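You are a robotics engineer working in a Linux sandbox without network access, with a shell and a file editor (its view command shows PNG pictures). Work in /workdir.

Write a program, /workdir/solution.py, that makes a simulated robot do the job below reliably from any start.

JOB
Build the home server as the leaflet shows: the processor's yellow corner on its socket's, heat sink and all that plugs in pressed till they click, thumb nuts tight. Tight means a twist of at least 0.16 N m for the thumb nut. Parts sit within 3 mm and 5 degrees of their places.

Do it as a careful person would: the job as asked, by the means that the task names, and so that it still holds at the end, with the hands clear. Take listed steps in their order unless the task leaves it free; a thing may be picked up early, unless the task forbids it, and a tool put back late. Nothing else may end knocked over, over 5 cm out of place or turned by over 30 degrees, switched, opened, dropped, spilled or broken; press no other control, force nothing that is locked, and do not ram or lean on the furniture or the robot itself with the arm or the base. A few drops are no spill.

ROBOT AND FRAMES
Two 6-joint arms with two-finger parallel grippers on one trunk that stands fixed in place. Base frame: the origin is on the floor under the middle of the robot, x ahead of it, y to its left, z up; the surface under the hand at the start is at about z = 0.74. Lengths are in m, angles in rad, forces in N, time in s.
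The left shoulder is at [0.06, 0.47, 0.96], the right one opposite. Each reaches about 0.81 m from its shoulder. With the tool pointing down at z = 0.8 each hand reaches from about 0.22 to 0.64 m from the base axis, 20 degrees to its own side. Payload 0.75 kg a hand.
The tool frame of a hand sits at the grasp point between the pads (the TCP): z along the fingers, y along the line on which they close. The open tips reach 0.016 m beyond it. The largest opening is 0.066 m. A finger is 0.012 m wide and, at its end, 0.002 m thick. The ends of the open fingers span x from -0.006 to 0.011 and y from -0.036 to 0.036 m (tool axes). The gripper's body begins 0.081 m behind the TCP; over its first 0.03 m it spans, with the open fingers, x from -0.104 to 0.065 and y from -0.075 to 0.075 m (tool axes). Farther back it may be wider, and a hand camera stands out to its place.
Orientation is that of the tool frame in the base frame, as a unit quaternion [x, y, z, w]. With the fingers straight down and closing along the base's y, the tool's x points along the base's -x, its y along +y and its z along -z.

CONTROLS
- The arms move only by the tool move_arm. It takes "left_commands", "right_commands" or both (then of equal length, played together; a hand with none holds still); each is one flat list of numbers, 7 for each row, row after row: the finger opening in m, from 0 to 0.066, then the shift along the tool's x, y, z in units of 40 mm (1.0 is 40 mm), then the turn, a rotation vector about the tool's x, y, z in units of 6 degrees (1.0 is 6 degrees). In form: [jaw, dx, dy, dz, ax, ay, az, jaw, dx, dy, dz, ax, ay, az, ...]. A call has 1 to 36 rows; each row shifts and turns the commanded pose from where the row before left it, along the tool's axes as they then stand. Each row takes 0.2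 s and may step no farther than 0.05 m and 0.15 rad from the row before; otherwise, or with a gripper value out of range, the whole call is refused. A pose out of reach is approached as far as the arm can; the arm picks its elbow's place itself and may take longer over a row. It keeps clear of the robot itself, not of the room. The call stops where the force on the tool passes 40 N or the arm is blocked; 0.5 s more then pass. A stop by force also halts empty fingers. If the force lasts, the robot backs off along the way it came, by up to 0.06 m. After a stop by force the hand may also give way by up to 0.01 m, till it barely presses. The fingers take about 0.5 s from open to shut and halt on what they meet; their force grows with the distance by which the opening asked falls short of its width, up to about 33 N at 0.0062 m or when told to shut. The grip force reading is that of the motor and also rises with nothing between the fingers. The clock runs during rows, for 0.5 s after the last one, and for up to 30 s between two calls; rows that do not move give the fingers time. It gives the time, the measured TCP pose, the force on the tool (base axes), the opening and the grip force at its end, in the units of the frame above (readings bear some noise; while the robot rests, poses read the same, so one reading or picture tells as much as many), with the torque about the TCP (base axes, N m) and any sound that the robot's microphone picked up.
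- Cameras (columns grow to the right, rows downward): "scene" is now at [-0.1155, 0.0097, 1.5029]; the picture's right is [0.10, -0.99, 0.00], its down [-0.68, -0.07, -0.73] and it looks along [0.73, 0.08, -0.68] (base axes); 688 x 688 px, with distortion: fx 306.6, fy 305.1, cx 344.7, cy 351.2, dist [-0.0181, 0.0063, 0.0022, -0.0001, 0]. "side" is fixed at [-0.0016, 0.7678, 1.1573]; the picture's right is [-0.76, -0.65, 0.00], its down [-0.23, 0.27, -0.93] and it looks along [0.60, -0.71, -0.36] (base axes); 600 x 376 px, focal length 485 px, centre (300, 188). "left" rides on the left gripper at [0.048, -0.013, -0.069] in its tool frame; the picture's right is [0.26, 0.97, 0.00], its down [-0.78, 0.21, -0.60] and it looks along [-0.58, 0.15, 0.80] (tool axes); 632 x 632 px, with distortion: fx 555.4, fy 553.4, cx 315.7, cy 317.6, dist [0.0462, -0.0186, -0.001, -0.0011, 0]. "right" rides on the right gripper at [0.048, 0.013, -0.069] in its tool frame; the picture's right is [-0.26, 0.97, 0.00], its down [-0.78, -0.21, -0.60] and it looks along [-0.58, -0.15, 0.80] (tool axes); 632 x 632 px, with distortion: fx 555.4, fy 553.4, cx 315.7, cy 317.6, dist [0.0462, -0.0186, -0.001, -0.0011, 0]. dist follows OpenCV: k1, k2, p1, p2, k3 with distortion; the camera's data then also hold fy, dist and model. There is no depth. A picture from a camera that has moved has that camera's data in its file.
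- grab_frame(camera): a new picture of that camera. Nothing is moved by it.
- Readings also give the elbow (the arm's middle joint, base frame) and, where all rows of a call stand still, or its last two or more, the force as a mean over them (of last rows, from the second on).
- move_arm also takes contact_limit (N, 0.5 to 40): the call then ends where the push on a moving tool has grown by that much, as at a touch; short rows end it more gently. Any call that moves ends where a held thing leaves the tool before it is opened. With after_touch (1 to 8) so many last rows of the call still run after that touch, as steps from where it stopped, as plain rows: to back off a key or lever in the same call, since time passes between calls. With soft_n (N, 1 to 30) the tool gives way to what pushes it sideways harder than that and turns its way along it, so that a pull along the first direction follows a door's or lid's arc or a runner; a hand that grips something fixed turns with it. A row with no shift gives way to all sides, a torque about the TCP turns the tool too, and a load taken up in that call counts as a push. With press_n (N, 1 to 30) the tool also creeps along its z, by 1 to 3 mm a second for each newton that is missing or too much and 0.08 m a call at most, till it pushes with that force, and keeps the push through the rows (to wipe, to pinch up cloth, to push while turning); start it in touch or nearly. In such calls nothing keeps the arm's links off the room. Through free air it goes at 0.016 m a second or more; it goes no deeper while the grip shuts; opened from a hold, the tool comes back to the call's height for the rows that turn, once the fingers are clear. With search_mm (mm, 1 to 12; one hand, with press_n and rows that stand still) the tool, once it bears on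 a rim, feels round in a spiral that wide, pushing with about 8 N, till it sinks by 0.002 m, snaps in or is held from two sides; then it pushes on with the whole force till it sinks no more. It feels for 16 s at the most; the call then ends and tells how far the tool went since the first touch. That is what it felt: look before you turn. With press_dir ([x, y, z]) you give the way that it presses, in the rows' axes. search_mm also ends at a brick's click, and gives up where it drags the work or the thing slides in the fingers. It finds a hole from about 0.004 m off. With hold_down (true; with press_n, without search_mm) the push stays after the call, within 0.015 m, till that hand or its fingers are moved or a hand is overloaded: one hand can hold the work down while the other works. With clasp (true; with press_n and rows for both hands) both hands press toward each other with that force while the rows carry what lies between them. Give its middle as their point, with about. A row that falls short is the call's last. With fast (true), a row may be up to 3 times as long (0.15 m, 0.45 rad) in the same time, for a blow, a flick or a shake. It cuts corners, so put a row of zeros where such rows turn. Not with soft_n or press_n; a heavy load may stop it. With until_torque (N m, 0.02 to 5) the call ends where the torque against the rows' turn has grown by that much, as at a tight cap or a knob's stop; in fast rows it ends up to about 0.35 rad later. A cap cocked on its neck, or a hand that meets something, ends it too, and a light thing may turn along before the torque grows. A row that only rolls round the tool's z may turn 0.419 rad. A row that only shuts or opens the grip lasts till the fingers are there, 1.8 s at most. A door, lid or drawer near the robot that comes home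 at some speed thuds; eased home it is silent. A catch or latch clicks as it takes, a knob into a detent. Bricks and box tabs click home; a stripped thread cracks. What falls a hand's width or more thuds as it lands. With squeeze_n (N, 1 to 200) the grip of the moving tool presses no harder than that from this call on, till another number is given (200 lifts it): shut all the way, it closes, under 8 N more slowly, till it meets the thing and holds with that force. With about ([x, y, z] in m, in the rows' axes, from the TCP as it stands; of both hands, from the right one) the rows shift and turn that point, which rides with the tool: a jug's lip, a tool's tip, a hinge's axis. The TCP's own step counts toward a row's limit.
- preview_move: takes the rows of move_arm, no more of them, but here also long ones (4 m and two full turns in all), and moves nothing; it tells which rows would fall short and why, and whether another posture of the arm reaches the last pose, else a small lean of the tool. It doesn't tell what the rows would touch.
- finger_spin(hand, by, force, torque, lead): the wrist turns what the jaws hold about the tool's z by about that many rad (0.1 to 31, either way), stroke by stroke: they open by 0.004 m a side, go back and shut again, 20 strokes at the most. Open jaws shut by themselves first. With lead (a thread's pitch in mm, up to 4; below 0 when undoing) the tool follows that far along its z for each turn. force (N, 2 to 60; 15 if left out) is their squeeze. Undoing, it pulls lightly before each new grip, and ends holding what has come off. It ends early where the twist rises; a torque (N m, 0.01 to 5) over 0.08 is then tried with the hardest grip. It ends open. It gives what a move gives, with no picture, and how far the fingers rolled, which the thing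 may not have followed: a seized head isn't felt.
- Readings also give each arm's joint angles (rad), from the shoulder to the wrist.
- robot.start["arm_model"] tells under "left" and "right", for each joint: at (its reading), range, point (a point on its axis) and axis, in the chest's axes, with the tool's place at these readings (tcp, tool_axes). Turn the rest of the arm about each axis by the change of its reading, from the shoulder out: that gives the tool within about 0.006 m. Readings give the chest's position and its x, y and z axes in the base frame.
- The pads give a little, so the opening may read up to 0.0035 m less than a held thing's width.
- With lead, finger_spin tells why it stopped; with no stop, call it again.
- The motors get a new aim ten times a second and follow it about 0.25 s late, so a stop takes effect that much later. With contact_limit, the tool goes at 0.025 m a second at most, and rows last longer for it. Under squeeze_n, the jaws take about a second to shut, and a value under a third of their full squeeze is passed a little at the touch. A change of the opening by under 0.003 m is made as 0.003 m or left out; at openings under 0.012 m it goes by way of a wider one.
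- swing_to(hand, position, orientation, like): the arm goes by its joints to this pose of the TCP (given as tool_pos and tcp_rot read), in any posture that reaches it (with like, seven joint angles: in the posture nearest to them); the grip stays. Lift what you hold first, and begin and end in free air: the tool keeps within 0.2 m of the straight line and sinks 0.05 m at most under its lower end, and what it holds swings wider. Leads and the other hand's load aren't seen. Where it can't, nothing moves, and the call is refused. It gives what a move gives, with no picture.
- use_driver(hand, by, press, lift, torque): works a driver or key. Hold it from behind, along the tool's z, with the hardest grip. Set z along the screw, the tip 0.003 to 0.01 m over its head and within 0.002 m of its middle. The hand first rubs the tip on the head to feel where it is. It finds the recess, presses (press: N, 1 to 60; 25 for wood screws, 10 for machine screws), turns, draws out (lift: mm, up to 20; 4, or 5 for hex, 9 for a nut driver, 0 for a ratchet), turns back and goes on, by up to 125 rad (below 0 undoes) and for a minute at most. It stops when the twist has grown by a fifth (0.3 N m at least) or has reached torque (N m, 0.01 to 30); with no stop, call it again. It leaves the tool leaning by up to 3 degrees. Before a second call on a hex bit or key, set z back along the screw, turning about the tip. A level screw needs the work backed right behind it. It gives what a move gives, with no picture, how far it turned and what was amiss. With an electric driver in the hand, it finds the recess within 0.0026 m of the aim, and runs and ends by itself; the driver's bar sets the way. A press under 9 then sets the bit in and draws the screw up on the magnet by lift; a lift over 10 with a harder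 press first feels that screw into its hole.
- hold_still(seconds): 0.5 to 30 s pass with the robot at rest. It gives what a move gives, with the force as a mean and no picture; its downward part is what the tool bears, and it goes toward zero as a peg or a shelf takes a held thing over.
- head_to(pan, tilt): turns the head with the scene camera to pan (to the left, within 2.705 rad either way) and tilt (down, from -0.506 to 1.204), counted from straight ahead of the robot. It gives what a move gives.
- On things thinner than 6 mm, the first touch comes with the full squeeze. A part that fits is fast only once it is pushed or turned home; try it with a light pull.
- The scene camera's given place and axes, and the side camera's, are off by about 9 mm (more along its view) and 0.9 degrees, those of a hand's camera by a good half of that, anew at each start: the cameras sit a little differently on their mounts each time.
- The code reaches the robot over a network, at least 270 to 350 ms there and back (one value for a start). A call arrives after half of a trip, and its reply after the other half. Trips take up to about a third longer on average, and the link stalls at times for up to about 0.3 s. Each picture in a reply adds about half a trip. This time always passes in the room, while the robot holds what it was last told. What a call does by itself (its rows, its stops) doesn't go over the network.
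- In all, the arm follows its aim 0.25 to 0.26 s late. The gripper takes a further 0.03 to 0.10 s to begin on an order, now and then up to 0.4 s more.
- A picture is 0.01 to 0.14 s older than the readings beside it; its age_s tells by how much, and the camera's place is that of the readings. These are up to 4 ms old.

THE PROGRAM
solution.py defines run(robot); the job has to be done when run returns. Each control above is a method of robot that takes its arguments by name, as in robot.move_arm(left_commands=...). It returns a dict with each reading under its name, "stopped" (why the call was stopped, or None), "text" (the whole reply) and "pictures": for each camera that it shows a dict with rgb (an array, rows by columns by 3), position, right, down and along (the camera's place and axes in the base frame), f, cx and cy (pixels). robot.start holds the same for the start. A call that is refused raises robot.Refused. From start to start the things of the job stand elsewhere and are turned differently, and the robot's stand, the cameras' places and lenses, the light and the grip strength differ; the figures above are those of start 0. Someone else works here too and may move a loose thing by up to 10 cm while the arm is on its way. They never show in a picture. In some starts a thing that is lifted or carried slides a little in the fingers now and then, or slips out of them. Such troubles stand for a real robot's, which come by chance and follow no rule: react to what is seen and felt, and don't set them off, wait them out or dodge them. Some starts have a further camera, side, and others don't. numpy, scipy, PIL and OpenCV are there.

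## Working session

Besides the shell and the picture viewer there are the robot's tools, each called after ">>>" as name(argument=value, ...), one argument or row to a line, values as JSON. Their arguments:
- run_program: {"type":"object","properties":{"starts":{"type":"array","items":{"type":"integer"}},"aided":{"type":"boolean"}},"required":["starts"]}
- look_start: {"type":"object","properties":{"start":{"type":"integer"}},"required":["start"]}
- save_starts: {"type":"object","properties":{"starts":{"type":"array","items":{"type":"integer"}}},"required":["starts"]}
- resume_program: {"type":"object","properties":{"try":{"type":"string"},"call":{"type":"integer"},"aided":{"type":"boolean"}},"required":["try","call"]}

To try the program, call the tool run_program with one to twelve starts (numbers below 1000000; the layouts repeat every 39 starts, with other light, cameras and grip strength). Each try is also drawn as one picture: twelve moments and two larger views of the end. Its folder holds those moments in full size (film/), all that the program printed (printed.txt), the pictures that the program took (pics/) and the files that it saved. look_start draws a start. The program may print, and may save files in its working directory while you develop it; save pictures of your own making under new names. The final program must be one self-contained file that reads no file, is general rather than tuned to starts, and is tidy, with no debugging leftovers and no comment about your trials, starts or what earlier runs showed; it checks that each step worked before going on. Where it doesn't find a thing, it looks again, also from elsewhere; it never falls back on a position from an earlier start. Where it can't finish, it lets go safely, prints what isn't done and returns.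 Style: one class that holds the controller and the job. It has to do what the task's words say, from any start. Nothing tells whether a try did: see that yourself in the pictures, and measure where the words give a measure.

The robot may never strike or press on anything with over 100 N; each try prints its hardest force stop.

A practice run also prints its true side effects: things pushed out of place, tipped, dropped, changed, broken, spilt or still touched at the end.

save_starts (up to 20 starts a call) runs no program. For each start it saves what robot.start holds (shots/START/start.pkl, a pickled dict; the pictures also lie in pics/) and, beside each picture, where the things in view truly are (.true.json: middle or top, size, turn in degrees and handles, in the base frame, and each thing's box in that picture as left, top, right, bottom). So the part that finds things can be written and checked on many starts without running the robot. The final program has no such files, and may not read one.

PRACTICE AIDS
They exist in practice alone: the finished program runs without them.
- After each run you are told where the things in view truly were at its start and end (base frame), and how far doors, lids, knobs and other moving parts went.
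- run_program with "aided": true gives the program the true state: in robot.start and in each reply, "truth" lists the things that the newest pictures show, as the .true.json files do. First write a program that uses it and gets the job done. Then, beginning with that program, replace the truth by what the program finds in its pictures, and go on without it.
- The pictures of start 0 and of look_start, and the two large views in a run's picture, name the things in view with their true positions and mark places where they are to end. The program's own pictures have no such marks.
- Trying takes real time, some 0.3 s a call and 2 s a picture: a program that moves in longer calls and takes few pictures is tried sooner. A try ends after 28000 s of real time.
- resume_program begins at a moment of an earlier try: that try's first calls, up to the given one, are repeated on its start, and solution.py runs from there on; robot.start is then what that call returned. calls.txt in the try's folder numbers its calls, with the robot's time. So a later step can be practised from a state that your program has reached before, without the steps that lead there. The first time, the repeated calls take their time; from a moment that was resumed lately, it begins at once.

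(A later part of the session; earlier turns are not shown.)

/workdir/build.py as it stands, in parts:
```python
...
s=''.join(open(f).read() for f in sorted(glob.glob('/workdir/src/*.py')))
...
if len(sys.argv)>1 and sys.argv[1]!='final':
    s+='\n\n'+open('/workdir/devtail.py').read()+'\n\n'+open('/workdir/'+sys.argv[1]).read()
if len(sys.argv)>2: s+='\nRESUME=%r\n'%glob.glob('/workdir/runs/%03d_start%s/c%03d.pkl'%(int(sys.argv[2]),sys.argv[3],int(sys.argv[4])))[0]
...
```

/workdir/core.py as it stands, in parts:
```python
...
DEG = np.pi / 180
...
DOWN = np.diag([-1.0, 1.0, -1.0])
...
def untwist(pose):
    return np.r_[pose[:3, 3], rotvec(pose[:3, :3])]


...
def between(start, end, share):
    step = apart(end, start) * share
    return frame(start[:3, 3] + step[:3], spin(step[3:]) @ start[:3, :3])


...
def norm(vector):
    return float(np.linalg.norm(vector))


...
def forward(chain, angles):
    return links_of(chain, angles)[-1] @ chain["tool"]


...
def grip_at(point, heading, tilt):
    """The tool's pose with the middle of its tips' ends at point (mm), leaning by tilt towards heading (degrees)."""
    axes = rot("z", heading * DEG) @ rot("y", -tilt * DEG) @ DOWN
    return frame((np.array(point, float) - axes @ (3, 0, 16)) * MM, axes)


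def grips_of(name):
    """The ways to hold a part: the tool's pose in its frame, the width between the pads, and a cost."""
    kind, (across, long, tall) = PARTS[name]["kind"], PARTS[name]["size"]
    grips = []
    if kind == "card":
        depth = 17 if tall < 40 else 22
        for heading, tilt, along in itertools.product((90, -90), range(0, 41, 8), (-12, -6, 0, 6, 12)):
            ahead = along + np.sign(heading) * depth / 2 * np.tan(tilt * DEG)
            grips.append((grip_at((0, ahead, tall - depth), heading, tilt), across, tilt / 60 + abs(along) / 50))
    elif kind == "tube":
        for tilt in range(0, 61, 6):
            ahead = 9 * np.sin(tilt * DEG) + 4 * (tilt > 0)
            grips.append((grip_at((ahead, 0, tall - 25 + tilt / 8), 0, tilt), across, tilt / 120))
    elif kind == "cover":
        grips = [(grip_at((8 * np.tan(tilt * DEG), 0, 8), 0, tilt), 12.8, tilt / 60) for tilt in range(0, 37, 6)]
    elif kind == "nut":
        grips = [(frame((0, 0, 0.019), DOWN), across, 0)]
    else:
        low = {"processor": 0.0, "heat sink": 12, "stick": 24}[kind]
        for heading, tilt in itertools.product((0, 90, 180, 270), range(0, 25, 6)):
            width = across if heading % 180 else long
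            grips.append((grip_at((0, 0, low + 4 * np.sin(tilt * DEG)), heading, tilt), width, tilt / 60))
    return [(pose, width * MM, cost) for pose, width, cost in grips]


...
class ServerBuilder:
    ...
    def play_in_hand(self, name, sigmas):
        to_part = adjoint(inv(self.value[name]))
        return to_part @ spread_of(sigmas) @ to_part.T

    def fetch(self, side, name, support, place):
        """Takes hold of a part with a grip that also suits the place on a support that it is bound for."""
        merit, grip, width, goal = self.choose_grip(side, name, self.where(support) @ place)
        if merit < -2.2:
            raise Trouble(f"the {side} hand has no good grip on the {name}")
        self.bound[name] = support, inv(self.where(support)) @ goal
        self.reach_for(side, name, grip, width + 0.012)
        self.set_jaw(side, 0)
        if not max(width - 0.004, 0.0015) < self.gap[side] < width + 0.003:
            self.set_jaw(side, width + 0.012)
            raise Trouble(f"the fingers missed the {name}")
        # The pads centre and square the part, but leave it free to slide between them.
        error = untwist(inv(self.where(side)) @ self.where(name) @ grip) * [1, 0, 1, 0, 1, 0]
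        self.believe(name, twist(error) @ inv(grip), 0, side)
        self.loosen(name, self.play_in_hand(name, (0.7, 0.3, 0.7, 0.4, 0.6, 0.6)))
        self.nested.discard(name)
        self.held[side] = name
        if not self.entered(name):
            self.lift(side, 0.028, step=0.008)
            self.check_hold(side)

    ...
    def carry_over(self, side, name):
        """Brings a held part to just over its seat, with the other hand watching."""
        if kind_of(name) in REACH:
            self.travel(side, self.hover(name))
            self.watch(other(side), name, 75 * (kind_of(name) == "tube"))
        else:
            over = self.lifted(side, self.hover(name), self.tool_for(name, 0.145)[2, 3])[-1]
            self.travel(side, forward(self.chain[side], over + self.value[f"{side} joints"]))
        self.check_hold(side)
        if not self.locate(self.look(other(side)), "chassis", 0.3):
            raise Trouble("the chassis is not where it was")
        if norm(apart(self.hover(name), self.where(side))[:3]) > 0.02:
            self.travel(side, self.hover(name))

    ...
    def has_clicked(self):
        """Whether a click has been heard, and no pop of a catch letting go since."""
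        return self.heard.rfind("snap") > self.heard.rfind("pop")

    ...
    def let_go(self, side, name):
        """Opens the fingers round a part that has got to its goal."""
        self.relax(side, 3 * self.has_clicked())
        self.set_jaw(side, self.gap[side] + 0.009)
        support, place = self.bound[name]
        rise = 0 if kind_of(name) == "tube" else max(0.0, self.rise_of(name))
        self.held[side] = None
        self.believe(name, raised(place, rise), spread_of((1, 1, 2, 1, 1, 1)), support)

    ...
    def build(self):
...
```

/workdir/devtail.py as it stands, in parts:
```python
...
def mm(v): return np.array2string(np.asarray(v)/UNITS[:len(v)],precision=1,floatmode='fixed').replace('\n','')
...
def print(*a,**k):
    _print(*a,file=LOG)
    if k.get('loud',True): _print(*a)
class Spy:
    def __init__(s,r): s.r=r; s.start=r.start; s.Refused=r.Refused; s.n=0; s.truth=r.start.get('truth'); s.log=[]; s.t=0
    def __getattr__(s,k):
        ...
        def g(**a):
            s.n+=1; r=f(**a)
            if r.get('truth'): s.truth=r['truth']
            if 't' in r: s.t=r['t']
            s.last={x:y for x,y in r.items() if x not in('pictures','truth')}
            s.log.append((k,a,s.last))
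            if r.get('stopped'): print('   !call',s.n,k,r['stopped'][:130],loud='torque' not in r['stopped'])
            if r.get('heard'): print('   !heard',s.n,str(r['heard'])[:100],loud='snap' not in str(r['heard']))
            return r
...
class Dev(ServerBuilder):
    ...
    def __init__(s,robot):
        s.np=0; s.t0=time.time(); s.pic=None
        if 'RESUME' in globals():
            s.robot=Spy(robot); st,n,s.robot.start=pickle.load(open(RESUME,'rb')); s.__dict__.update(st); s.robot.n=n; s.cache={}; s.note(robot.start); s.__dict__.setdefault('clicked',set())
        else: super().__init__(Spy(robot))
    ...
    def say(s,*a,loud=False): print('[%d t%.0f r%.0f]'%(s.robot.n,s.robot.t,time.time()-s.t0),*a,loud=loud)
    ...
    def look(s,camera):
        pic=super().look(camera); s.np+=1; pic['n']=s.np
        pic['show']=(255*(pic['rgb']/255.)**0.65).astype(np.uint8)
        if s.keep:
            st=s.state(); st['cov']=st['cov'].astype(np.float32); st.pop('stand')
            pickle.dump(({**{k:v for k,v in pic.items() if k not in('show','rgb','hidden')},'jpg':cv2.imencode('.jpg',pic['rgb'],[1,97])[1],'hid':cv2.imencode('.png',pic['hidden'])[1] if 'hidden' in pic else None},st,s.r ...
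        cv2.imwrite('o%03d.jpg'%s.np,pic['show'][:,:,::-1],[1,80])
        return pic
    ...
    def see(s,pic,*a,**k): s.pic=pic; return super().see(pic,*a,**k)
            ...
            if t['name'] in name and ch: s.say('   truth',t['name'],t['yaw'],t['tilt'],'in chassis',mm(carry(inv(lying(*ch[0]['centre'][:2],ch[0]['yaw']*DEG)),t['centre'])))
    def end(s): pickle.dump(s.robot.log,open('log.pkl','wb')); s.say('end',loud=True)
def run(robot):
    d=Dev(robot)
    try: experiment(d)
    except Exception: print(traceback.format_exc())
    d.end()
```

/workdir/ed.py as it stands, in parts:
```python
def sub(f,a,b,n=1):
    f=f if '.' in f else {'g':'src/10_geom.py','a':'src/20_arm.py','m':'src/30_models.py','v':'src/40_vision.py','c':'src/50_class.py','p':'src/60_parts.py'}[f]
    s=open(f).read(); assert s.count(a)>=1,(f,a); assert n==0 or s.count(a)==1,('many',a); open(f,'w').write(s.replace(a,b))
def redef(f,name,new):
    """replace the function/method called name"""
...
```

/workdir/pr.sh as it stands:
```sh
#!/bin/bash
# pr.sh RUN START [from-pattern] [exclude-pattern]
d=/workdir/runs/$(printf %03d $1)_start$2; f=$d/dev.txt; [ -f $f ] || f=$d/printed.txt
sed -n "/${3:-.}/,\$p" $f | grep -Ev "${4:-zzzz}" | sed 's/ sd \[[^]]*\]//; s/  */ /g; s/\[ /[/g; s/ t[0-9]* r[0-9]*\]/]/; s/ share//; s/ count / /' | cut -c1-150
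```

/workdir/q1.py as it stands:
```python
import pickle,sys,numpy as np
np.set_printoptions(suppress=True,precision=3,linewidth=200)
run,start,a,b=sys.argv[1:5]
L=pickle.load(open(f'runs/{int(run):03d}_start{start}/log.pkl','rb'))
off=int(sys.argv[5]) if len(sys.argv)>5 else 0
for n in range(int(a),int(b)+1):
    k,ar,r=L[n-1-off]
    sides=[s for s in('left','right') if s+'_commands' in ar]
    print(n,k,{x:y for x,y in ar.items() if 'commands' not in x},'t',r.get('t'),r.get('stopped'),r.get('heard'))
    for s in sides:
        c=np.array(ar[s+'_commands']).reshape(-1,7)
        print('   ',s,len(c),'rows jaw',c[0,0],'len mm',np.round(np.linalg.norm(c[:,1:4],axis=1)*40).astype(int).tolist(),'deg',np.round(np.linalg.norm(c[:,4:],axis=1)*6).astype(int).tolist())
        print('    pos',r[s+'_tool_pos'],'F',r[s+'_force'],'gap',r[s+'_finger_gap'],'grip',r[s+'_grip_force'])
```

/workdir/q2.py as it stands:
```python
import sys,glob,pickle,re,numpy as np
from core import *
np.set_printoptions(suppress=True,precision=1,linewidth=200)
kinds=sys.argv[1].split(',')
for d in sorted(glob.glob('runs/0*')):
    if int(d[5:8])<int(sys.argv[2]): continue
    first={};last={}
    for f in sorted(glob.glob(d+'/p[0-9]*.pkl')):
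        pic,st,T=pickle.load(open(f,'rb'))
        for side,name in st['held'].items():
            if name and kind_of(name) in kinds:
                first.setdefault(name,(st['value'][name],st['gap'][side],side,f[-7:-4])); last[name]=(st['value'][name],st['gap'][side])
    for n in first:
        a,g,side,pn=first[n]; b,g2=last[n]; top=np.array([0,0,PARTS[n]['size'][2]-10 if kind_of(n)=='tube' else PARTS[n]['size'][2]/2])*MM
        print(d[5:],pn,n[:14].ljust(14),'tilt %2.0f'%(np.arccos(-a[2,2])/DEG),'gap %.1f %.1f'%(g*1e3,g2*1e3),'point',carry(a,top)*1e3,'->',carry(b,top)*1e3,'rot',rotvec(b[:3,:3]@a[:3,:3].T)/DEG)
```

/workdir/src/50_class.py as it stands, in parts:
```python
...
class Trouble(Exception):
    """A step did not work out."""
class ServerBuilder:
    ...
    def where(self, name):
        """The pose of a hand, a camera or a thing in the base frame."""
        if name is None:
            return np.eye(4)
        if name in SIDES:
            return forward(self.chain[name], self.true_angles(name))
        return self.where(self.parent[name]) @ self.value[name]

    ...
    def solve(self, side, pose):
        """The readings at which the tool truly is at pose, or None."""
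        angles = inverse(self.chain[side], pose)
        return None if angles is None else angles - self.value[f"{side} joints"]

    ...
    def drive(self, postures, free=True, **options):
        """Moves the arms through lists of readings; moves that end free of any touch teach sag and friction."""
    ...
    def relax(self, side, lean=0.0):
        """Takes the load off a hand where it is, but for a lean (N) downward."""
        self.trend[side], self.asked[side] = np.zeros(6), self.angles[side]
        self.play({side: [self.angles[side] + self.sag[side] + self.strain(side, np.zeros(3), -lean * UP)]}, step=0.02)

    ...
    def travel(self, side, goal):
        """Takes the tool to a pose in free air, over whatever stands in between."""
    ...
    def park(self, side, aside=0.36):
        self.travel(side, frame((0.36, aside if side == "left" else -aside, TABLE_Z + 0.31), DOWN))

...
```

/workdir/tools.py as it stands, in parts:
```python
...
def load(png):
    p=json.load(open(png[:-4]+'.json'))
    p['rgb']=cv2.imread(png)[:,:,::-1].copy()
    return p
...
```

```bash
cd /workdir && python3 q2.py "processor,heat sink,stick,nut,cover" 15; python3 q2.py card 24 | awk '{print}' | cut -c1-140 | head -50
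```

```text
017_start7 041 boot stick     tilt 20 gap 16.7 16.7 point [ 4.7  0.  20.6] -> [ 3.2 -0.2 21.1] rot [-0.2 -1.4  0.1]
019_start35 048 clear cover    tilt  6 gap 13.4 13.4 point [ 3.8  0.  10.6] -> [ 2.6 -0.1 14. ] rot [ 0.3 -2.6 -0.6]
028_start21 017 processor      tilt  0 gap 34.9 34.9 point [ 2.5  0.  13.9] -> [ 2.1 -0.2 13.8] rot [-0.2  0.1  0.1]
028_start21 022 heat sink      tilt  1 gap 49.6 49.6 point [ 2.7  0.  11.6] -> [ 3.2 -0.1 11.7] rot [ 0.2 -0.1  0. ]
028_start21 055 boot stick     tilt 12 gap 6.7 6.7 point [ 5.1  0.  20.2] -> [ 5.  -0.1 21.2] rot [-0.1 -0.3 -0. ]
028_start21 125 clear cover    tilt  6 gap 13.4 13.4 point [ 2.3  0.  11.7] -> [ 1.   0.5 12.5] rot [ 0.  -0.4 -0.3]
028_start21 132 far right thum tilt  0 gap 23.7 22.7 point [ 0.6  0.  11.5] -> [ 0.4 -0.  10.1] rot [ -5.4  -2.2 120.1]
028_start35 019 processor      tilt  1 gap 34.8 34.8 point [ 4.   0.  15.1] -> [ 4.   0.2 14.6] rot [-0.4 -0.1 -0.4]
028_start35 024 heat sink      tilt  0 gap 49.6 49.6 point [ 2.3  0.  12.6] -> [ 1.8  0.3 12.8] rot [-0.  -0.3 -0. ]
028_start35 061 boot stick     tilt  0 gap 6.8 6.8 point [ 2.4 -0.  18.2] -> [ 1.7  0.9 21.2] rot [-1.1  0.1 -0.9]
030_start21 132 far right thum tilt  1 gap 23.7 23.0 point [-0.1  0.  11.4] -> [ 2.2  0.2 10.3] rot [ -2.3   0.  120.4]
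030_start21 146 near right thu tilt  0 gap 23.7 22.7 point [ 0.1  0.  11.6] -> [-2.3 -0.1 15. ] rot [ -4.6  -3.4 120.3]
030_start21 157 near left thum tilt  1 gap 23.7 23.7 point [-0.2  0.  11.7] -> [ 1.1 -0.4 11.9] rot [ 0.9 15.6  1.7]
031_start21 132 far right thum tilt  0 gap 23.7 22.7 point [-0.7  0.  10.7] -> [ 0.5  0.1 10.7] rot [  0.4   1.2 119.3]
031_start21 143 near right thu tilt  1 gap 23.7 23.0 point [ 0.7  0.  12.9] -> [-0.3  0.1 12. ] rot [ -1.4   0.1 119.7]
031_start21 154 near left thum tilt  0 gap 23.7 23.7 point [ 1.2  0.  11.2] -> [ 1.1 -0.2 10.8] rot [ 0.4  0.2 -0.1]
031_start21 189 far left thumb tilt  0 gap 23.7 23.7 point [-0.1  0.  10.6] -> [ 0.  -0.2 10.3] rot [ 0.6  0.2 -0.1]
032_start27 028 processor      tilt  0 gap 34.7 34.7 point [ 2.5  0.  13. ] -> [ 2.9  0.2 12.9] rot [-0.2  0.1  0.4]
032_start27 033 heat sink      tilt  0 gap 49.7 49.7 point [ 2.4  0.  13.5] -> [ 1.5  0.2 13.9] rot [-0.2 -0.3 -0.2]
032_start27 068 boot stick     tilt 12 gap 6.9 6.9 point [ 4.4  0.  19.5] -> [ 2.6  0.5 21.6] rot [0.4 3.4 0.4]
028_start21 027 first memory m tilt  0 gap 3.8 3.8 point [ 3.3 -0.  15.8] -> [ 4.4 -0.1 16.3] rot [-0.   0.2  0.1]
028_start21 034 second memory  tilt  0 gap 3.8 3.8 point [ 2.9 -0.  16.4] -> [ 3.4 -0.  16.4] rot [0.  0.4 0.3]
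028_start21 041 controller car tilt 24 gap 3.8 3.8 point [11.2 -0.  22. ] -> [11.1 -0.1 22.2] rot [ 0.2 -0.1  0.4]
028_start21 048 network card   tilt  0 gap 3.8 3.8 point [-2.5 -0.  24.8] -> [-2.6 -0.1 24.9] rot [0.1 0.  0.3]
028_start21 060 grey drive     tilt 16 gap 6.1 6.1 point [14.9 -0.  44.2] -> [15.1 -0.1 44.3] rot [0.1 0.3 0.1]
028_start21 067 blue drive     tilt  8 gap 6.1 6.1 point [ 9.4 -0.  45.3] -> [ 9.8 -0.1 45.7] rot [ 0.  -0.  -0.1]
028_start21 074 yellow drive   tilt  0 gap 6.1 6.1 point [ 4.4 -0.  47.6] -> [ 5.5 -0.  48.1] rot [-0.   0.   0.2]
028_start21 081 red drive      tilt  0 gap 6.1 6.1 point [ 0.8 -0.  46.5] -> [ 2.7  0.  46.3] rot [0.  0.  0.4]
028_start35 029 first memory m tilt  0 gap 3.8 3.8 point [ 2.2 -0.  16.4] -> [ 3.4 -0.1 17.6] rot [-0.1 -0.2 -0.2]
028_start35 036 second memory  tilt  0 gap 3.8 3.8 point [ 3.5 -0.  17.1] -> [ 4.5  0.1 16.6] rot [-0.1  0.3  0.1]
028_start35 043 controller car tilt 24 gap 3.8 3.8 point [11.3 -0.  23.2] -> [11.  -0.2 22.4] rot [ 0.3  0.7 -0.3]
028_start35 054 network card   tilt  0 gap 3.8 3.8 point [-4.1 -0.  24.7] -> [-4.2  0.3 26.1] rot [-0.1  1.3 -0.4]
028_start35 070 grey drive     tilt 16 gap 6.0 6.0 point [14.7 -0.  44.5] -> [15.2 -0.  44.2] rot [ 0.   0.1 -0. ]
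028_start35 077 blue drive     tilt  9 gap 6.0 6.0 point [ 9.7 -0.  46.3] -> [10.1  0.1 46.2] rot [ 0.1 -0.4 -0.1]
028_start35 088 yellow drive   tilt  1 gap 6.0 6.0 point [ 5.3 -0.  50.1] -> [ 6.1 -0.3 53.9] rot [-0.  -0.3 -0.4]
028_start35 095 red drive      tilt  0 gap 6.0 6.0 point [ 3.7 -0.  46.8] -> [ 4.   0.1 46.7] rot [ 0.  -0.3  0.2]
032_start27 038 first memory m tilt  0 gap 3.9 3.9 point [ 2.4 -0.  15.2] -> [ 0.7 -0.  15.3] rot [-0.   0.2  0.1]
032_start27 045 second memory  tilt  0 gap 3.9 3.9 point [ 2.8 -0.  15.5] -> [ 2.9 -0.1 15.8] rot [0.  0.2 0. ]
032_start27 052 controller car tilt 24 gap 3.9 3.9 point [13.1 -0.  22.9] -> [13.3  0.  22.5] rot [0.  0.2 0.1]
032_start27 061 network card   tilt  0 gap 3.9 3.9 point [ 3.3  0.  23.1] -> [ 2.7  0.2 23.7] rot [-0.1  0.   0.2]
032_start27 075 grey drive     tilt 15 gap 6.0 6.0 point [14.7 -0.  46.3] -> [14.7 -0.2 46.3] rot [ 0.1  0.1 -0.1]
032_start27 082 blue drive     tilt  8 gap 6.0 6.0 point [ 4.   0.  48.6] -> [ 4.4 -0.  49.2] rot [-0.   0.1 -0.3]
032_start27 089 yellow drive   tilt  8 gap 6.0 6.0 point [ 8.3 -0.  44.4] -> [ 8.9 -0.1 44.7] rot [0.  0.2 0. ]
032_start27 096 red drive      tilt  8 gap 6.0 6.0 point [ 7.9 -0.  45.1] -> [ 8.8  0.1 45.5] rot [-0.  -0.2  0.2]
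```

```bash
cd /workdir && ./pr.sh 32 27 "MARK install controller" | sed -n '1,/MARK install network/p' | cut -c1-130; echo ......; ./pr.sh 32 27 "MARK install blue" | sed -n '1,/MARK install yellow/p'| cut -c1-130; grep "MARK install" runs/032_start27/dev.txt | cut -c1-60
```

```text
[298] MARK install controller card
[298] GRIP left controller card merit 1.55 [-0.0 1.1 58.8] tilt 24
[300] pic 51 left parts tray 0.60 259 move [-0.1 -0.9 -0.2 -0.1 0.2 0.2]
[300] pic 51 left controller card 0.50 54 move [0.1 0.4 -0.3 -0.1 0.0 -0.1]
[300] pic 51 left controller card 0.51 55 move [-0.4 0.5 -0.1 0.1 0.5 0.0]
[304] settle 4 [12.1 -2.4 -31.1 -0.1 0.3 0.5] -> [-0.2 -0.5 3.4 0.4 2.7 0.1]
[306] settle 1 [-1.3 2.3 0.2 0.3 0.4 -0.3] -> [-0.9 -0.2 0.2 -0.4 0.1 -0.1]
Trouble: the left hand cannot reach that far
[308] REGROUP controller card
[308] MARK regroup
[314] pic 52 scene chassis 0.73 619 move [0.3 -1.2 0.6 -0.0 0.0 -0.0]
[316] pic 53 right chassis 0.72 416 move [-0.4 1.1 0.7 0.1 0.0 0.0]
[316] MARK install controller card
[319] pic 54 right chassis 0.71 339 move [-0.4 -0.1 0.3 -0.0 0.0 -0.2]
[321] pic 55 left chassis 0.74 192 move [1.2 -0.9 0.3 -0.0 -0.1 0.1]
[322] pic 56 right chassis 0.68 190 move [-0.2 0.0 0.4 -0.0 0.0 0.0]
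[322] pic 56 right controller card 0.82 49 move [-0.0 -0.5 0.5 -0.2 0.0 -0.1]
[322] pic 56 right controller card 0.83 50 move [0.8 -0.7 1.4 -0.0 0.3 -0.1]
[323] settle 1 [3.3 -3.3 -6.7 -0.2 -0.7 0.4] -> [0.8 -0.0 -0.9 0.9 0.0 -0.1]
[324] pic 57 left chassis 0.75 182 move [0.5 -0.1 0.3 -0.0 -0.1 -0.0]
[325] pic 58 right chassis 0.67 163 move [0.1 -0.1 -0.1 -0.0 -0.0 0.0]
[325] pic 58 right controller card 0.80 48 move [-0.0 0.0 0.2 0.0 0.0 -0.1]
[325] pic 58 right controller card 0.80 48 move [0.1 -0.0 0.3 -0.0 0.0 -0.2]
[328] settle 3 [0.8 -0.4 -3.8 0.8 0.0 0.0] -> [0.6 -0.3 1.3 0.8 0.2 -0.1]
[329] bear [0. 0. 0.] F [-0.5 0.5 3.2] [1.2 -0.5 11.9 0.2 -0.8 -0.1] gap 3.9
[330] bear [-0. -0. -4.] F [1. -0.5 4. ] [0.1 -0.8 7.0 0.2 -0.4 -0.6] gap 3.9
[331] bear [-0. -0. -10.] F [7. -8.4 11.8] [-0.2 -0.7 4.3 0.5 -0.3 -0.7] gap 3.9
 !heard 332 snap
[332] bear [-0. -0. -18.] F [-0.1 1.2 15.2] [-0.5 -0.1 1.1 0.3 0.2 -0.0] gap 3.9
[333] bear [-0. -0. -23.] F [4.8 -6.3 23. ] [-0.2 -0.0 1.0 0.3 0.2 0.1] gap 3.9
[337] pic 59 right chassis 0.64 192 move [-0.0 0.1 -0.0 -0.0 0.0 -0.0]
[337] pic 59 right controller card 0.81 120 move [0.3 -0.1 -0.3 -0.1 -0.2 0.2]
[337] SITS controller card True [0.3 -0.1 0.5 -0.1 -0.2 0.2]
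[337] truth controller card -89.0 0 in chassis [72.7 40.7 49.0]
[337] MARK install network card
......
[440] MARK install blue drive
[440] GRIP left blue drive merit 0.89 [0.0 -3.7 99.3] tilt 8
[442] pic 81 left parts tray 0.55 140 move [0.1 1.0 -0.1 0.1 0.1 -0.1]
[442] pic 81 left blue drive 0.36 43 move [0.1 0.1 -0.1 0.1 0.1 0.0]
[442] pic 81 left blue drive 0.20 24 move [1.7 -0.6 0.3 -0.2 -0.0 3.5]
[444] settle 2 [6.4 -4.8 -32.1 0.0 0.3 -0.6] -> [-0.1 0.6 -1.5 1.0 0.1 -0.0]
[447] settle 2 [-0.7 -1.2 -4.6 0.2 0.4 0.2] -> [-0.4 0.4 -1.6 0.4 0.2 0.2]
[451] pic 82 right chassis 0.74 274 move [0.1 0.1 0.2 0.0 -0.0 -0.0]
[453] pic 83 left chassis 0.65 267 move [0.1 -0.2 -0.2 -0.1 0.0 0.0]
[454] pic 84 right chassis 0.73 254 move [0.0 0.0 0.2 -0.0 -0.0 -0.0]
[454] pic 84 right blue drive 0.73 96 move [0.1 -0.4 -0.8 -0.1 -0.0 0.3]
[454] pic 84 right blue drive 0.72 96 move [-0.2 -0.5 -0.7 -0.2 0.3 0.5]
[458] settle 4 [2.2 -3.9 -6.8 -0.0 -0.4 -0.5] -> [-0.3 -0.0 2.8 0.7 -0.1 0.1]
[459] pic 85 left chassis 0.64 272 move [0.2 -0.1 0.0 -0.1 -0.0 0.1]
[460] pic 86 right chassis 0.74 262 move [-0.1 -0.0 0.3 0.0 -0.0 -0.0]
[460] pic 86 right blue drive 0.69 88 move [-0.2 -0.1 -0.2 -0.1 0.0 0.1]
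[460] pic 86 right blue drive 0.69 88 move [-0.1 -0.2 -0.4 -0.3 -0.2 0.3]
[461] settle 1 [-0.5 -0.3 0.3 0.7 -0.2 0.0] -> [-0.3 -0.5 0.6 0.6 -0.3 -0.0]
[462] bear [0. 0. 0.] F [-6.1 5.5 0.9] [0.1 -0.7 27.9 -0.5 -0.4 -0.1] gap 6.0
[463] bear [-0. -0. -4.] F [2.4 -3. 4.1] [-0.2 -1.0 23.3 -0.5 -0.2 -0.3] gap 6.0
[464] bear [-0. -0. -3.] F [2.5 -3.1 4.5] [0.0 -0.9 9.5 -0.5 -0.3 -0.3] gap 6.0
[465] bear [-0. -0. -3.] F [0.6 -1.3 3.7] [-0.3 -1.1 4.7 -0.6 -0.2 -0.2] gap 6.0
[466] bear [-0. -0. -10.] F [3.6 -4.3 11.6] [-0.4 -0.8 1.3 -0.5 -0.1 -0.1] gap 6.0
 !heard 467 snap
[467] bear [-0. -0. -18.] F [1.9 -2.6 19.5] [-0.0 -0.6 0.6 -0.3 -0.1 -0.2] gap 6.0
[468] bear [-0. -0. -23.] F [-2.5 2.1 22.8] [-0.2 -0.4 0.7 -0.2 -0.1 -0.1] gap 6.0
 !heard 469 pop
 !heard 470 snap
[472] pic 87 right chassis 0.71 243 move [-0.4 -0.3 0.5 0.0 -0.0 0.0]
[472] pic 87 right blue drive 0.83 127 move [0.2 -0.6 -0.1 -0.5 -0.4 0.1]
[472] SITS blue drive True [0.2 -0.6 0.0 -0.5 -0.4 0.1]
[472] truth blue drive -89.0 0 in chassis [11.7 40.8 70.0]
[472] MARK install yellow drive
[35 t109 r92] MARK install processor
[210 t462 r372] MARK install heat sink
[239 t521 r406] MARK install first memory module
[268 t583 r450] MARK install second memory module
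[298 t647 r496] MARK install controller card
[316 t688 r517] MARK install controller card
[337 t723 r544] MARK install network card
[369 t790 r592] MARK install boot stick
[409 t867 r641] MARK install grey drive
[440 t924 r678] MARK install blue drive
[472 t983 r715] MARK install yellow drive
[497 t1032 r747] MARK install red drive
[527 t1090 r785] MARK install far left spacer tube
[595 t1229 r881] MARK install near left spacer tube
[619 t1290 r919] MARK install near left spacer tube
```

```bash
cd /workdir && python3 - <<'E'
import pickle,numpy as np
L=pickle.load(open('runs/032_start27/log.pkl','rb'))
for n,(k,a,r) in enumerate(L,1):
    if k=='move_arm' and 'left_commands' in a and len(a['left_commands'])==7 and a['left_commands'][0]>0 and L[n-2][2].get('left_grip_force',0)>20 and n>200:
        print(n,[ (np.array(L[m][2]['left_force']).round(0).tolist(), round(L[m][2]['left_tool_pos'][2]*1e3,1), L[m][2].get('heard')) for m in (n-3,n-2,n-1)], L[n-2][2]['left_moment'])
E
python3 q1.py 32 27 306 309
```

```text
208 [([-5.0, 4.0, 8.0], 777.4, None), ([-8.0, 5.0, -1.0], 778.2, None), ([-2.0, 2.0, -1.0], 778.3, None)] [-0.06, -0.16, 0.02]
237 [([4.0, -5.0, 32.0], 794.6, None), ([-9.0, 7.0, -4.0], 793.9, None), ([-1.0, 0.0, -0.0], 793.9, None)] [-0.16, -0.75, 0.07]
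266 [([-7.0, 8.0, 25.0], 790.3, None), ([-9.0, 9.0, -2.0], 789.9, None), ([4.0, -4.0, 1.0], 790.0, None)] [0.0, -0.27, 0.07]
296 [([0.0, -0.0, 24.0], 791.2, None), ([-12.0, 12.0, -3.0], 790.9, None), ([-1.0, 2.0, 1.0], 790.9, None)] [-0.17, -0.18, 0.17]
335 [([6.0, -8.0, 23.0], 816.3, None), ([3.0, -4.0, 0.0], 816.0, None), ([-2.0, 1.0, 1.0], 816.1, None)] [-0.08, -0.21, 0.01]
367 [([9.0, -11.0, 16.0], 811.5, None), ([1.0, -2.0, 3.0], 811.2, None), ([0.0, -1.0, 1.0], 811.1, None)] [0.1, -0.03, 0.17]
407 [([-2.0, 3.0, 24.0], 797.0, None), ([-8.0, 7.0, -1.0], 796.9, None), ([2.0, -1.0, -1.0], 797.0, None)] [-0.13, -0.2, 0.01]
438 [([-7.0, 6.0, 22.0], 858.7, None), ([1.0, -2.0, -2.0], 858.3, None), ([1.0, -2.0, 0.0], 858.4, None)] [0.16, 0.06, 0.13]
470 [([-6.0, 5.0, 23.0], 859.3, None), ([5.0, -5.0, 0.0], 858.9, 'pop'), ([6.0, -6.0, 1.0], 858.7, 'snap')] [-0.15, 0.04, -0.08]
495 [([-3.0, 2.0, 25.0], 855.8, None), ([8.0, -8.0, 8.0], 855.4, None), ([4.0, -4.0, 3.0], 851.8, None)] [0.16, 0.28, 0.11]
525 [([12.0, -8.0, 25.0], 856.0, None), ([8.0, -9.0, -0.0], 855.6, None), ([2.0, 0.0, 0.0], 855.7, None)] [0.18, 0.16, -0.13]
556 [([0.0, -1.0, -0.0], 793.9, None), ([1.0, -0.0, -0.0], 793.8, None), ([3.0, -2.0, -0.0], 793.8, None)] [0.1, 0.13, -0.03]
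306 move_arm {} t 666.4 None None
    left 3 rows jaw 0.017 len mm [3, 0, 0] deg [1, 0, 0]
    pos [0.5446, 0.3384, 0.8015] F [-10.2, 2.9, 2.7] gap 0.0168 grip 0.0
307 move_arm {} t 667.7 None None
    left 1 rows jaw 0.0 len mm [0] deg [0]
    pos [0.5451, 0.3388, 0.8017] F [-7.9, 2.9, 1.5] gap 0.0039 grip 33.5
308 move_arm {} t 669.9 None None
    left 7 rows jaw 0.0 len mm [7, 7, 7, 7, 8, 8, 0] deg [0, 0, 0, 0, 0, 0, 0]
    pos [0.5453, 0.3389, 0.8314] F [-0.5, -1.8, -7.4] gap 0.0039 grip 32.9
309 move_arm {} t 671.4 None None
    left 2 rows jaw 0.0 len mm [10, 0] deg [1, 0]
    pos [0.5443, 0.3398, 0.8315] F [-1.6, 0.8, 0.0] gap 0.0039 grip 32.4
```

```bash
cd /workdir && cat ed.py | head -30 && cat build.py && cat e10.py && python3 - <<'E'
from ed import *
sub('m','''        for tilt in range(0, 61, 6):
            ahead = 9 * np.sin(tilt * DEG) + 4 * (tilt > 0)
            grips.append((grip_at((ahead, 0, tall - 25 + tilt / 8), 0, tilt), across, tilt / 120))
''','''        grips = [(grip_at((13 * np.sin(tilt * DEG), 0, tall - 26 + tilt / 8), 0, tilt), across, tilt / 120)
                 for tilt in range(0, 61, 6)]
''')
sub('p','''        if not max(width - 0.004, 0.0015) < self.gap[side] < width + 0.003:''','''        if not abs(self.gap[side] - width) < 0.0024:''')
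sub('p','''self.relax(side, 3 * self.has_clicked())''','''self.relax(side, 6 * self.has_clicked())''')
redef('c','travel','''    def travel(self, side, goal, end=None, detour=True):
        """Takes the tool to a pose (or its readings, end) in free air, over or round whatever stands in between."""
        end = self.solve(side, goal) if end is None else end
        if end is None:
            raise Trouble(f"the {side} hand cannot reach that far")
        if np.abs(end - self.angles[side]).max() < 0.02 and abs(self.gap[side] - self.jaw[side]) < 0.003:
            return
        risk, route = self.route(side, goal, end)
        if risk > 0.5 and detour:
            self.park(side)
            risk, route = self.route(side, goal, end)
        if risk > 0.85:
            raise Trouble(f"the {side} hand has no clear way")
        last = route[-2] if len(route) > 1 else self.angles[side]
        route.insert(-1, end + (last - end) * min(1, 0.03 / max(norm(last - end), 1e-6)))
        if self.drive({side: route}, step=0.025 if self.held[side] else 0.04, still=2)["stopped"]:
            raise Trouble(f"the {side} hand was stopped on its way")
''')
sub('c','''TABLE_Z + 0.31), DOWN))''','''TABLE_Z + 0.31), DOWN), detour=False)''')
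sub('p','''self.travel(side, forward(self.chain[side], over + self.value[f"{side} joints"]))''','''self.travel(side, forward(self.chain[side], over + self.value[f"{side} joints"]), over)''')
sub('devtail.py','''s.n+=1; r=f(**a)''','''s.n+=1; t0=time.time(); r=f(**a); s.spent[k]=s.spent.get(k,0)+time.time()-t0''')
sub('devtail.py','''s.log=[]; s.t=0''','''s.log=[]; s.t=0; s.spent={}''')
sub('devtail.py','''s.say('end',loud=True)''','''s.say('end',{k:int(v) for k,v in s.robot.spent.items()},'cpu %.0f'%time.process_time(),loud=True)''')
E
grep -h "TRAVEL" runs/0{28,29,30,31,32}*/dev.txt | cut -c1-60
```

```text
def sub(f,a,b,n=1):
    f=f if '.' in f else {'g':'src/10_geom.py','a':'src/20_arm.py','m':'src/30_models.py','v':'src/40_vision.py','c':'src/50_class.py','p':'src/60_parts.py'}[f]
    s=open(f).read(); assert s.count(a)>=1,(f,a); assert n==0 or s.count(a)==1,('many',a); open(f,'w').write(s.replace(a,b))
def redef(f,name,new):
    """replace the function/method called name"""
    import re
    f=f if '.' in f else {'g':'src/10_geom.py','a':'src/20_arm.py','m':'src/30_models.py','v':'src/40_vision.py','c':'src/50_class.py','p':'src/60_parts.py'}[f]
    L=open(f).read().split('\n'); i=[k for k,l in enumerate(L) if re.match(r'\s*def %s\('%name,l)]; assert len(i)==1,(name,i); i=i[0]
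    ind=len(L[i])-len(L[i].lstrip()); j=i+1
    while j<len(L) and (not L[j].strip() or len(L[j])-len(L[j].lstrip())>ind): j+=1
    while not L[j-1].strip(): j-=1
    L[i:j]=new.strip('\n').split('\n') if new.strip() else []
    if not new.strip():
        while i<len(L)-1 and not L[i].strip(): del L[i]
    open(f,'w').write('\n'.join(L))
import sys,glob
s=''.join(open(f).read() for f in sorted(glob.glob('/workdir/src/*.py')))
open('/workdir/core.py','w').write(s)
if len(sys.argv)>1 and sys.argv[1]!='final':
    s+='\n\n'+open('/workdir/devtail.py').read()+'\n\n'+open('/workdir/'+sys.argv[1]).read()
if len(sys.argv)>2: s+='\nRESUME=%r\n'%glob.glob('/workdir/runs/%03d_start%s/c%03d.pkl'%(int(sys.argv[2]),sys.argv[3],int(sys.argv[4])))[0]
if len(sys.argv)>1: open('/workdir/solution.py','w').write(s); compile(s,'solution.py','exec')
def experiment(d): d.build()
[981 t2194 r751]  TRAVEL risk 0.24
[987 t2199 r718]  TRAVEL risk 0.29
[1051 t2345 r832]  TRAVEL risk 0.29
[612 t1273 r906]  TRAVEL risk 1.09
[625 t1308 r932]  TRAVEL risk 1.05
```

```bash
cd /workdir && python3 - <<'E'
from ed import *
sub('devtail.py',"if 'RESUME' in globals():","if 'RESUME' in globals() and robot.start['t']>1:")
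sub('devtail.py',"    d=Dev(robot)\n","    print(time.ctime(),loud=False); d=Dev(robot)\n")
E
cat > e11.py <<'E'
def experiment(d):
    old=Dev.check_hold
    def check(s,side):
        name=s.held[side]
        if name=='processor' and s.where(name)[2,3]<0.80:
            s.see(s.look(side),name,[s.play_in_hand(name,(k,0.05,k,0.05,k,0.05)) for k in (0.2,3)],enough=1); s.say('INHAND',mm(untwist(s.value[name])))
        old(s,side)
    if 'processor' not in d.fitted and d.robot.n>100: Dev.check_hold=check
    d.build()
E
python3 build.py e11.py 32 6 151
```

```text
Traceback (most recent call last):
  File "/workdir/build.py", line 6, in <module>
    if len(sys.argv)>2: s+='\nRESUME=%r\n'%glob.glob('/workdir/runs/%03d_start%s/c%03d.pkl'%(int(sys.argv[2]),sys.argv[3],int(sys.argv[4])))[0]
                                           ~~~~~~~~~~~~~~~~~~~~~~~~~~~~~~~~~~~~~~~~~~~~~~~~~~~~~~~~~~~~~~~~~~~~~~~~~~~~~~~~~~~~~~~~~~~~~~~~~^^^
IndexError: list index out of range
```

>>> resume_program(
  try="032_start6",
  call=151,
)

```text
start 6: the program crashed; ended at 345 s after 0 calls; force stops 0; side effects: none; picture: runs/033_start6/film.png
truly, at the start (base frame, m): server chassis middle [0.455, -0.075, 0.81], turned -165.0 degrees; processor middle [0.502, 0.129, 0.758], turned -85.0 degrees; spacer tube middle [0.603, -0.255, 0.803], turned -90.0 degrees; spacer tube middle [0.603, -0.315, 0.803], turned -90.0 degrees; spacer tube middle [0.603, -0.375, 0.803], turned -90.0 degrees; spacer tube middle [0.603, -0.435, 0.803], turned -90.0 degrees; clear cover middle [0.455, -0.345, 0.771], turned -90.0 degrees; heat sink middle [0.39, 0.276, 0.759], turned -85.0 degrees; memory module middle [0.488, 0.309, 0.762], turned -85.0 degrees; memory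 module middle [0.491, 0.269, 0.762], turned -85.0 degrees; boot stick middle [0.597, 0.137, 0.765], turned -85.0 degrees; network card middle [0.494, 0.229, 0.775], turned -85.0 degrees; controller card middle [0.497, 0.189, 0.777], turned -85.0 degrees; red drive middle [0.589, 0.237, 0.797], turned -85.0 degrees; yellow drive middle [0.582, 0.316, 0.797], turned -85.0 degrees; blue drive middle [0.592, 0.197, 0.797], turned -85.0 degrees
truly, at the end (base frame, m): server chassis middle [0.394, 0.029, 0.81], turned -91.0 degrees; processor middle [0.507, 0.217, 0.758], turned -84.0 degrees; spacer tube middle [0.603, -0.255, 0.803], turned -90.0 degrees; spacer tube middle [0.603, -0.315, 0.803], turned -90.0 degrees; spacer tube middle [0.603, -0.375, 0.803], turned -90.0 degrees; spacer tube middle [0.603, -0.435, 0.803], turned -90.0 degrees; clear cover middle [0.455, -0.345, 0.771], turned -90.0 degrees; heat sink middle [0.392, 0.361, 0.759], turned -84.0 degrees; memory module middle [0.489, 0.396, 0.762], turned -84.0 degrees; memory module middle [0.493, 0.357, 0.762], turned -84.0 degrees; boot stick middle [0.601, 0.226, 0.765], turned -84.0 degrees; network card middle [0.497, 0.317, 0.775], turned -84.0 degrees; controller card middle [0.501, 0.277, 0.777], turned -84.0 degrees; red drive middle [0.591, 0.326, 0.797], turned -84.0 degrees; yellow drive middle [0.583, 0.406, 0.797], turned -84.0 degrees; blue drive middle [0.595, 0.286, 0.797], turned -84.0 degrees
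Traceback (most recent call last):
  File "solution.py", line 1984, in run
    d=Dev(robot)
  File "solution.py", line 1910, in __init__
    else: super().__init__(Spy(robot))
          ~~~~~~~~~~~~~~~~^^^^^^^^^^^^
  File "solution.py", line 767, in __init__
    self.mounts = {side: [inv(self.tool_read(side)) @ camera_pose(start["pictures"][side])] for side in SIDES}
                                                                  ~~~~~~~~~~~~~~~~~^^^^^^
KeyError: 'left'
```

>>> run_program(
  starts=[101],
)

```text
start 101: the program ran to its end; ended at 704 s after 355 calls; force stops 0; side effects: none; picture: runs/034_start101/film.png
truly, at the start (base frame, m): server chassis middle [0.517, 0.072, 0.81], turned -94.0 degrees; processor middle [0.492, 0.277, 0.758], turned -87.0 degrees; spacer tube middle [0.603, -0.105, 0.803], turned -90.0 degrees; spacer tube middle [0.603, -0.165, 0.803], turned -90.0 degrees; spacer tube middle [0.603, -0.225, 0.803], turned -90.0 degrees; spacer tube middle [0.603, -0.285, 0.803], turned -90.0 degrees; clear cover middle [0.455, -0.195, 0.771], turned -90.0 degrees; heat sink middle [0.384, 0.427, 0.759], turned -87.0 degrees; memory module middle [0.483, 0.457, 0.762], turned -87.0 degrees; memory module middle [0.485, 0.417, 0.762], turned -87.0 degrees; boot stick middle [0.587, 0.281, 0.765], turned -87.0 degrees; network card middle [0.487, 0.377, 0.775], turned -87.0 degrees; controller card middle [0.489, 0.337, 0.777], turned -87.0 degrees; red drive middle [0.582, 0.381, 0.797], turned -87.0 degrees; yellow drive middle [0.578, 0.461, 0.797], turned -87.0 degrees; blue drive middle [0.584, 0.341, 0.797], turned -87.0 degrees
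truly, at the end (base frame, m): server chassis middle [0.397, 0.075, 0.81], turned -91.0 degrees; processor middle [0.489, 0.277, 0.758], turned -87.0 degrees; spacer tube middle [0.603, -0.105, 0.803], turned -90.0 degrees; spacer tube middle [0.603, -0.165, 0.803], turned -90.0 degrees; spacer tube middle [0.603, -0.225, 0.803], turned -90.0 degrees; spacer tube middle [0.603, -0.285, 0.803], turned -90.0 degrees; clear cover middle [0.455, -0.195, 0.771], turned -90.0 degrees; heat sink middle [0.385, 0.427, 0.759], turned -87.0 degrees; memory module middle [0.483, 0.457, 0.762], turned -87.0 degrees; memory module middle [0.485, 0.417, 0.762], turned -87.0 degrees; boot stick middle [0.587, 0.281, 0.765], turned -87.0 degrees; network card middle [0.487, 0.377, 0.775], turned -87.0 degrees; controller card middle [0.489, 0.337, 0.777], turned -87.0 degrees; red drive middle [0.582, 0.381, 0.797], turned -87.0 degrees; yellow drive middle [0.578, 0.461, 0.797], turned -87.0 degrees; blue drive middle [0.584, 0.341, 0.797], turned -87.0 degrees
Trouble: the processor does not go in
[123 t274 r162] REGROUP processor
Trouble: the processor does not go in
[175 t370 r223] REGROUP processor
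Trouble: the processor does not go in
[228 t467 r282] REGROUP processor
Trouble: the processor does not go in
[284 t569 r344] REGROUP processor
Trouble: the processor does not go in
Stopped: the processor could not be fitted. Not done: processor, heat sink, first memory module, second memory module, controller card, network card, boot stick, grey drive, blue drive, yellow drive, red drive, far left spacer tube, near left spacer tube, far right spacer tube, near right spacer tube, clear cover, far right thumb nut, near right thumb nut, near left thumb nut, far left thumb nut.
[355 t704 r423] end
```

```bash
cd /workdir; ls runs/032_start6/c*.pkl; ./pr.sh 34 101 "GRIP left processor" | sed -n '1,/REGROUP/p' | cut -c1-130
```

```text
runs/032_start6/c035.pkl
runs/032_start6/c054.pkl
runs/032_start6/c085.pkl
runs/032_start6/c123.pkl
runs/032_start6/c163.pkl
runs/032_start6/c178.pkl
runs/032_start6/c191.pkl
runs/032_start6/c204.pkl
[70] GRIP left processor merit -1.18 [-3.0 0.0 16.0] tilt 0
[72] pic 17 left parts tray 0.76 298 move [0.1 0.0 0.2 0.1 0.0 -0.0]
[72] pic 17 left processor 0.42 46 move [-0.1 -0.1 0.1 0.0 0.0 -0.1]
[72] pic 17 left processor 0.41 45 move [-0.1 -0.1 0.0 0.1 -0.0 -0.2]
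[73] settle 1 [7.2 -3.8 -18.6 -0.8 -1.4 -0.2] -> [-0.3 -0.3 -0.8 -0.2 -0.1 -0.2]
[78] settle 4 [-2.3 0.7 -5.2 0.2 0.6 -0.1] -> [0.4 0.5 2.2 0.1 -0.1 0.2]
[82] pic 18 right chassis 0.74 535 move [0.1 0.7 -0.2 0.1 -0.0 -0.2]
[84] pic 19 left chassis 0.73 102 move [-2.0 0.1 -0.1 0.0 0.0 0.1]
[84] pic 19 left processor 0.86 61 move [-0.2 0.5 0.1 -0.2 0.3 0.3]
[84] pic 19 left processor 0.86 61 move [-0.1 0.5 0.2 -0.1 0.1 0.3]
[85] settle 1 [1.2 0.8 -7.5 -0.4 -0.4 -0.2] -> [0.9 0.5 -1.0 -0.3 -0.3 -0.2]
[86] pic 20 left chassis 0.71 85 move [0.0 0.3 -0.1 0.1 -0.1 0.0]
[86] pic 20 left processor 0.90 63 move [0.0 0.0 0.0 -0.0 -0.1 -0.0]
[86] pic 20 left processor 0.90 63 move [0.1 0.1 0.1 -0.1 -0.2 -0.0]
[87] settle 1 [1.8 0.3 -4.2 -0.4 -0.4 -0.1] -> [-0.4 0.6 0.1 -0.4 0.1 0.2]
[88] bear [0. 0. 0.] F [-1.4 3.5 12. ] [0.4 0.8 4.0 0.2 0.4 -0.2] gap 34.8
[89] bear [-0. -0. -4.] F [-0.6 3.2 9.9] [0.4 0.7 4.0 0.2 0.4 -0.2] gap 34.8
[90] bear [2. 0. -4.] F [0.9 0.9 11.6] [0.4 0.8 4.0 0.2 -0.0 0.1] gap 34.8
[93] pic 21 left chassis 0.73 100 move [0.3 0.3 0.0 0.0 -0.0 -0.0]
[93] pic 21 left processor 0.85 60 move [-0.0 0.1 -0.0 -0.1 -0.1 -0.2]
[93] pic 21 left processor 0.84 59 move [-0.0 0.0 -0.1 -0.2 -0.1 -0.1]
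[96] settle 3 [0.6 -1.2 -6.0 -0.5 -0.0 0.3] -> [0.2 0.5 1.7 -0.1 -0.1 0.2]
[97] pic 22 left chassis 0.70 81 move [-0.0 0.3 0.0 0.0 -0.0 -0.0]
[97] pic 22 left processor 0.90 64 move [0.0 0.0 0.1 -0.0 -0.0 0.0]
[97] pic 22 left processor 0.90 64 move [0.1 0.0 0.2 -0.0 -0.1 0.1]
[99] settle 2 [0.9 0.4 -1.5 -0.1 -0.2 0.2] -> [-0.6 -0.2 -0.3 -0.3 0.1 0.1]
[100] bear [0. 0. 0.] F [-4. 6.2 8.5] [0.1 1.1 3.8 0.2 0.3 -0.1] gap 34.8
[101] bear [-0. -0. -4.] F [0.7 0.2 9.6] [0.1 1.1 3.8 0.1 0.2 -0.0] gap 34.8
[102] bear [2. 0. -4.] F [-0.3 0.8 10.2] [-0.1 0.8 3.6 -0.3 0.0 0.2] gap 34.8
[105] pic 23 left chassis 0.73 101 move [0.1 0.2 -0.0 0.0 -0.0 -0.0]
[105] pic 23 left processor 0.91 64 move [-0.0 -0.0 -0.0 -0.2 0.2 0.1]
[105] pic 23 left processor 0.91 64 move [-0.0 -0.0 -0.0 -0.2 0.2 0.1]
[106] settle 1 [0.1 -0.7 -10.2 -0.3 -0.4 -0.3] -> [-0.9 0.0 0.7 -0.1 -0.3 -0.2]
[107] pic 24 left chassis 0.70 86 move [0.1 0.3 0.1 0.0 -0.0 0.0]
[107] pic 24 left processor 0.90 63 move [0.0 -0.0 0.0 -0.1 -0.0 0.0]
[107] pic 24 left processor 0.90 63 move [0.0 -0.0 0.0 -0.1 -0.1 0.1]
[108] settle 1 [-0.4 -0.0 -2.4 -0.2 -0.4 -0.2] -> [-0.6 -0.3 0.6 -0.3 -0.4 -0.1]
[109] bear [0. 0. 0.] F [-1.3 3.6 8.4] [-0.1 0.6 3.9 -0.4 0.2 0.1] gap 34.8
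[110] bear [-0. -0. -4.] F [-2.3 3.3 7.7] [0.1 0.6 3.9 -0.4 0.2 -0.2] gap 34.8
[111] bear [2. 0. -4.] F [-3.3 4.8 8.8] [0.4 0.7 3.8 -0.6 0.2 -0.1] gap 34.8
[114] pic 25 left chassis 0.70 95 move [0.4 0.6 -0.1 0.1 -0.0 -0.0]
[114] pic 25 left processor 0.90 64 move [-0.0 0.0 0.1 0.2 0.3 -0.1]
[114] pic 25 left processor 0.90 64 move [-0.0 -0.0 0.0 -0.1 0.3 -0.0]
[115] settle 1 [1.0 0.4 -8.3 -0.6 -0.8 0.1] -> [0.4 0.6 -0.6 -0.6 -0.8 0.1]
[116] pic 26 left chassis 0.70 83 move [-0.0 0.3 -0.1 0.0 -0.0 0.0]
[116] pic 26 left processor 0.88 62 move [0.0 -0.0 -0.1 -0.1 -0.2 0.1]
[116] pic 26 left processor 0.88 62 move [0.0 -0.0 -0.1 -0.2 -0.3 0.1]
[118] settle 2 [0.8 0.6 -3.6 -0.5 -0.9 0.0] -> [-0.5 -0.2 -0.1 -0.7 -0.6 -0.0]
[119] bear [0. 0. 0.] F [-6.2 8.3 10.2] [0.0 0.8 4.1 -0.6 0.7 0.2] gap 34.8
[120] bear [-0. -0. -4.] F [2.7 -1.6 14.9] [0.5 1.2 4.2 -0.1 0.1 0.2] gap 34.8
[121] bear [2. 0. -4.] F [2.6 -2.4 10.7] [0.4 1.1 4.4 0.2 -0.3 0.1] gap 34.8
Trouble: the processor does not go in
[123] REGROUP processor
```

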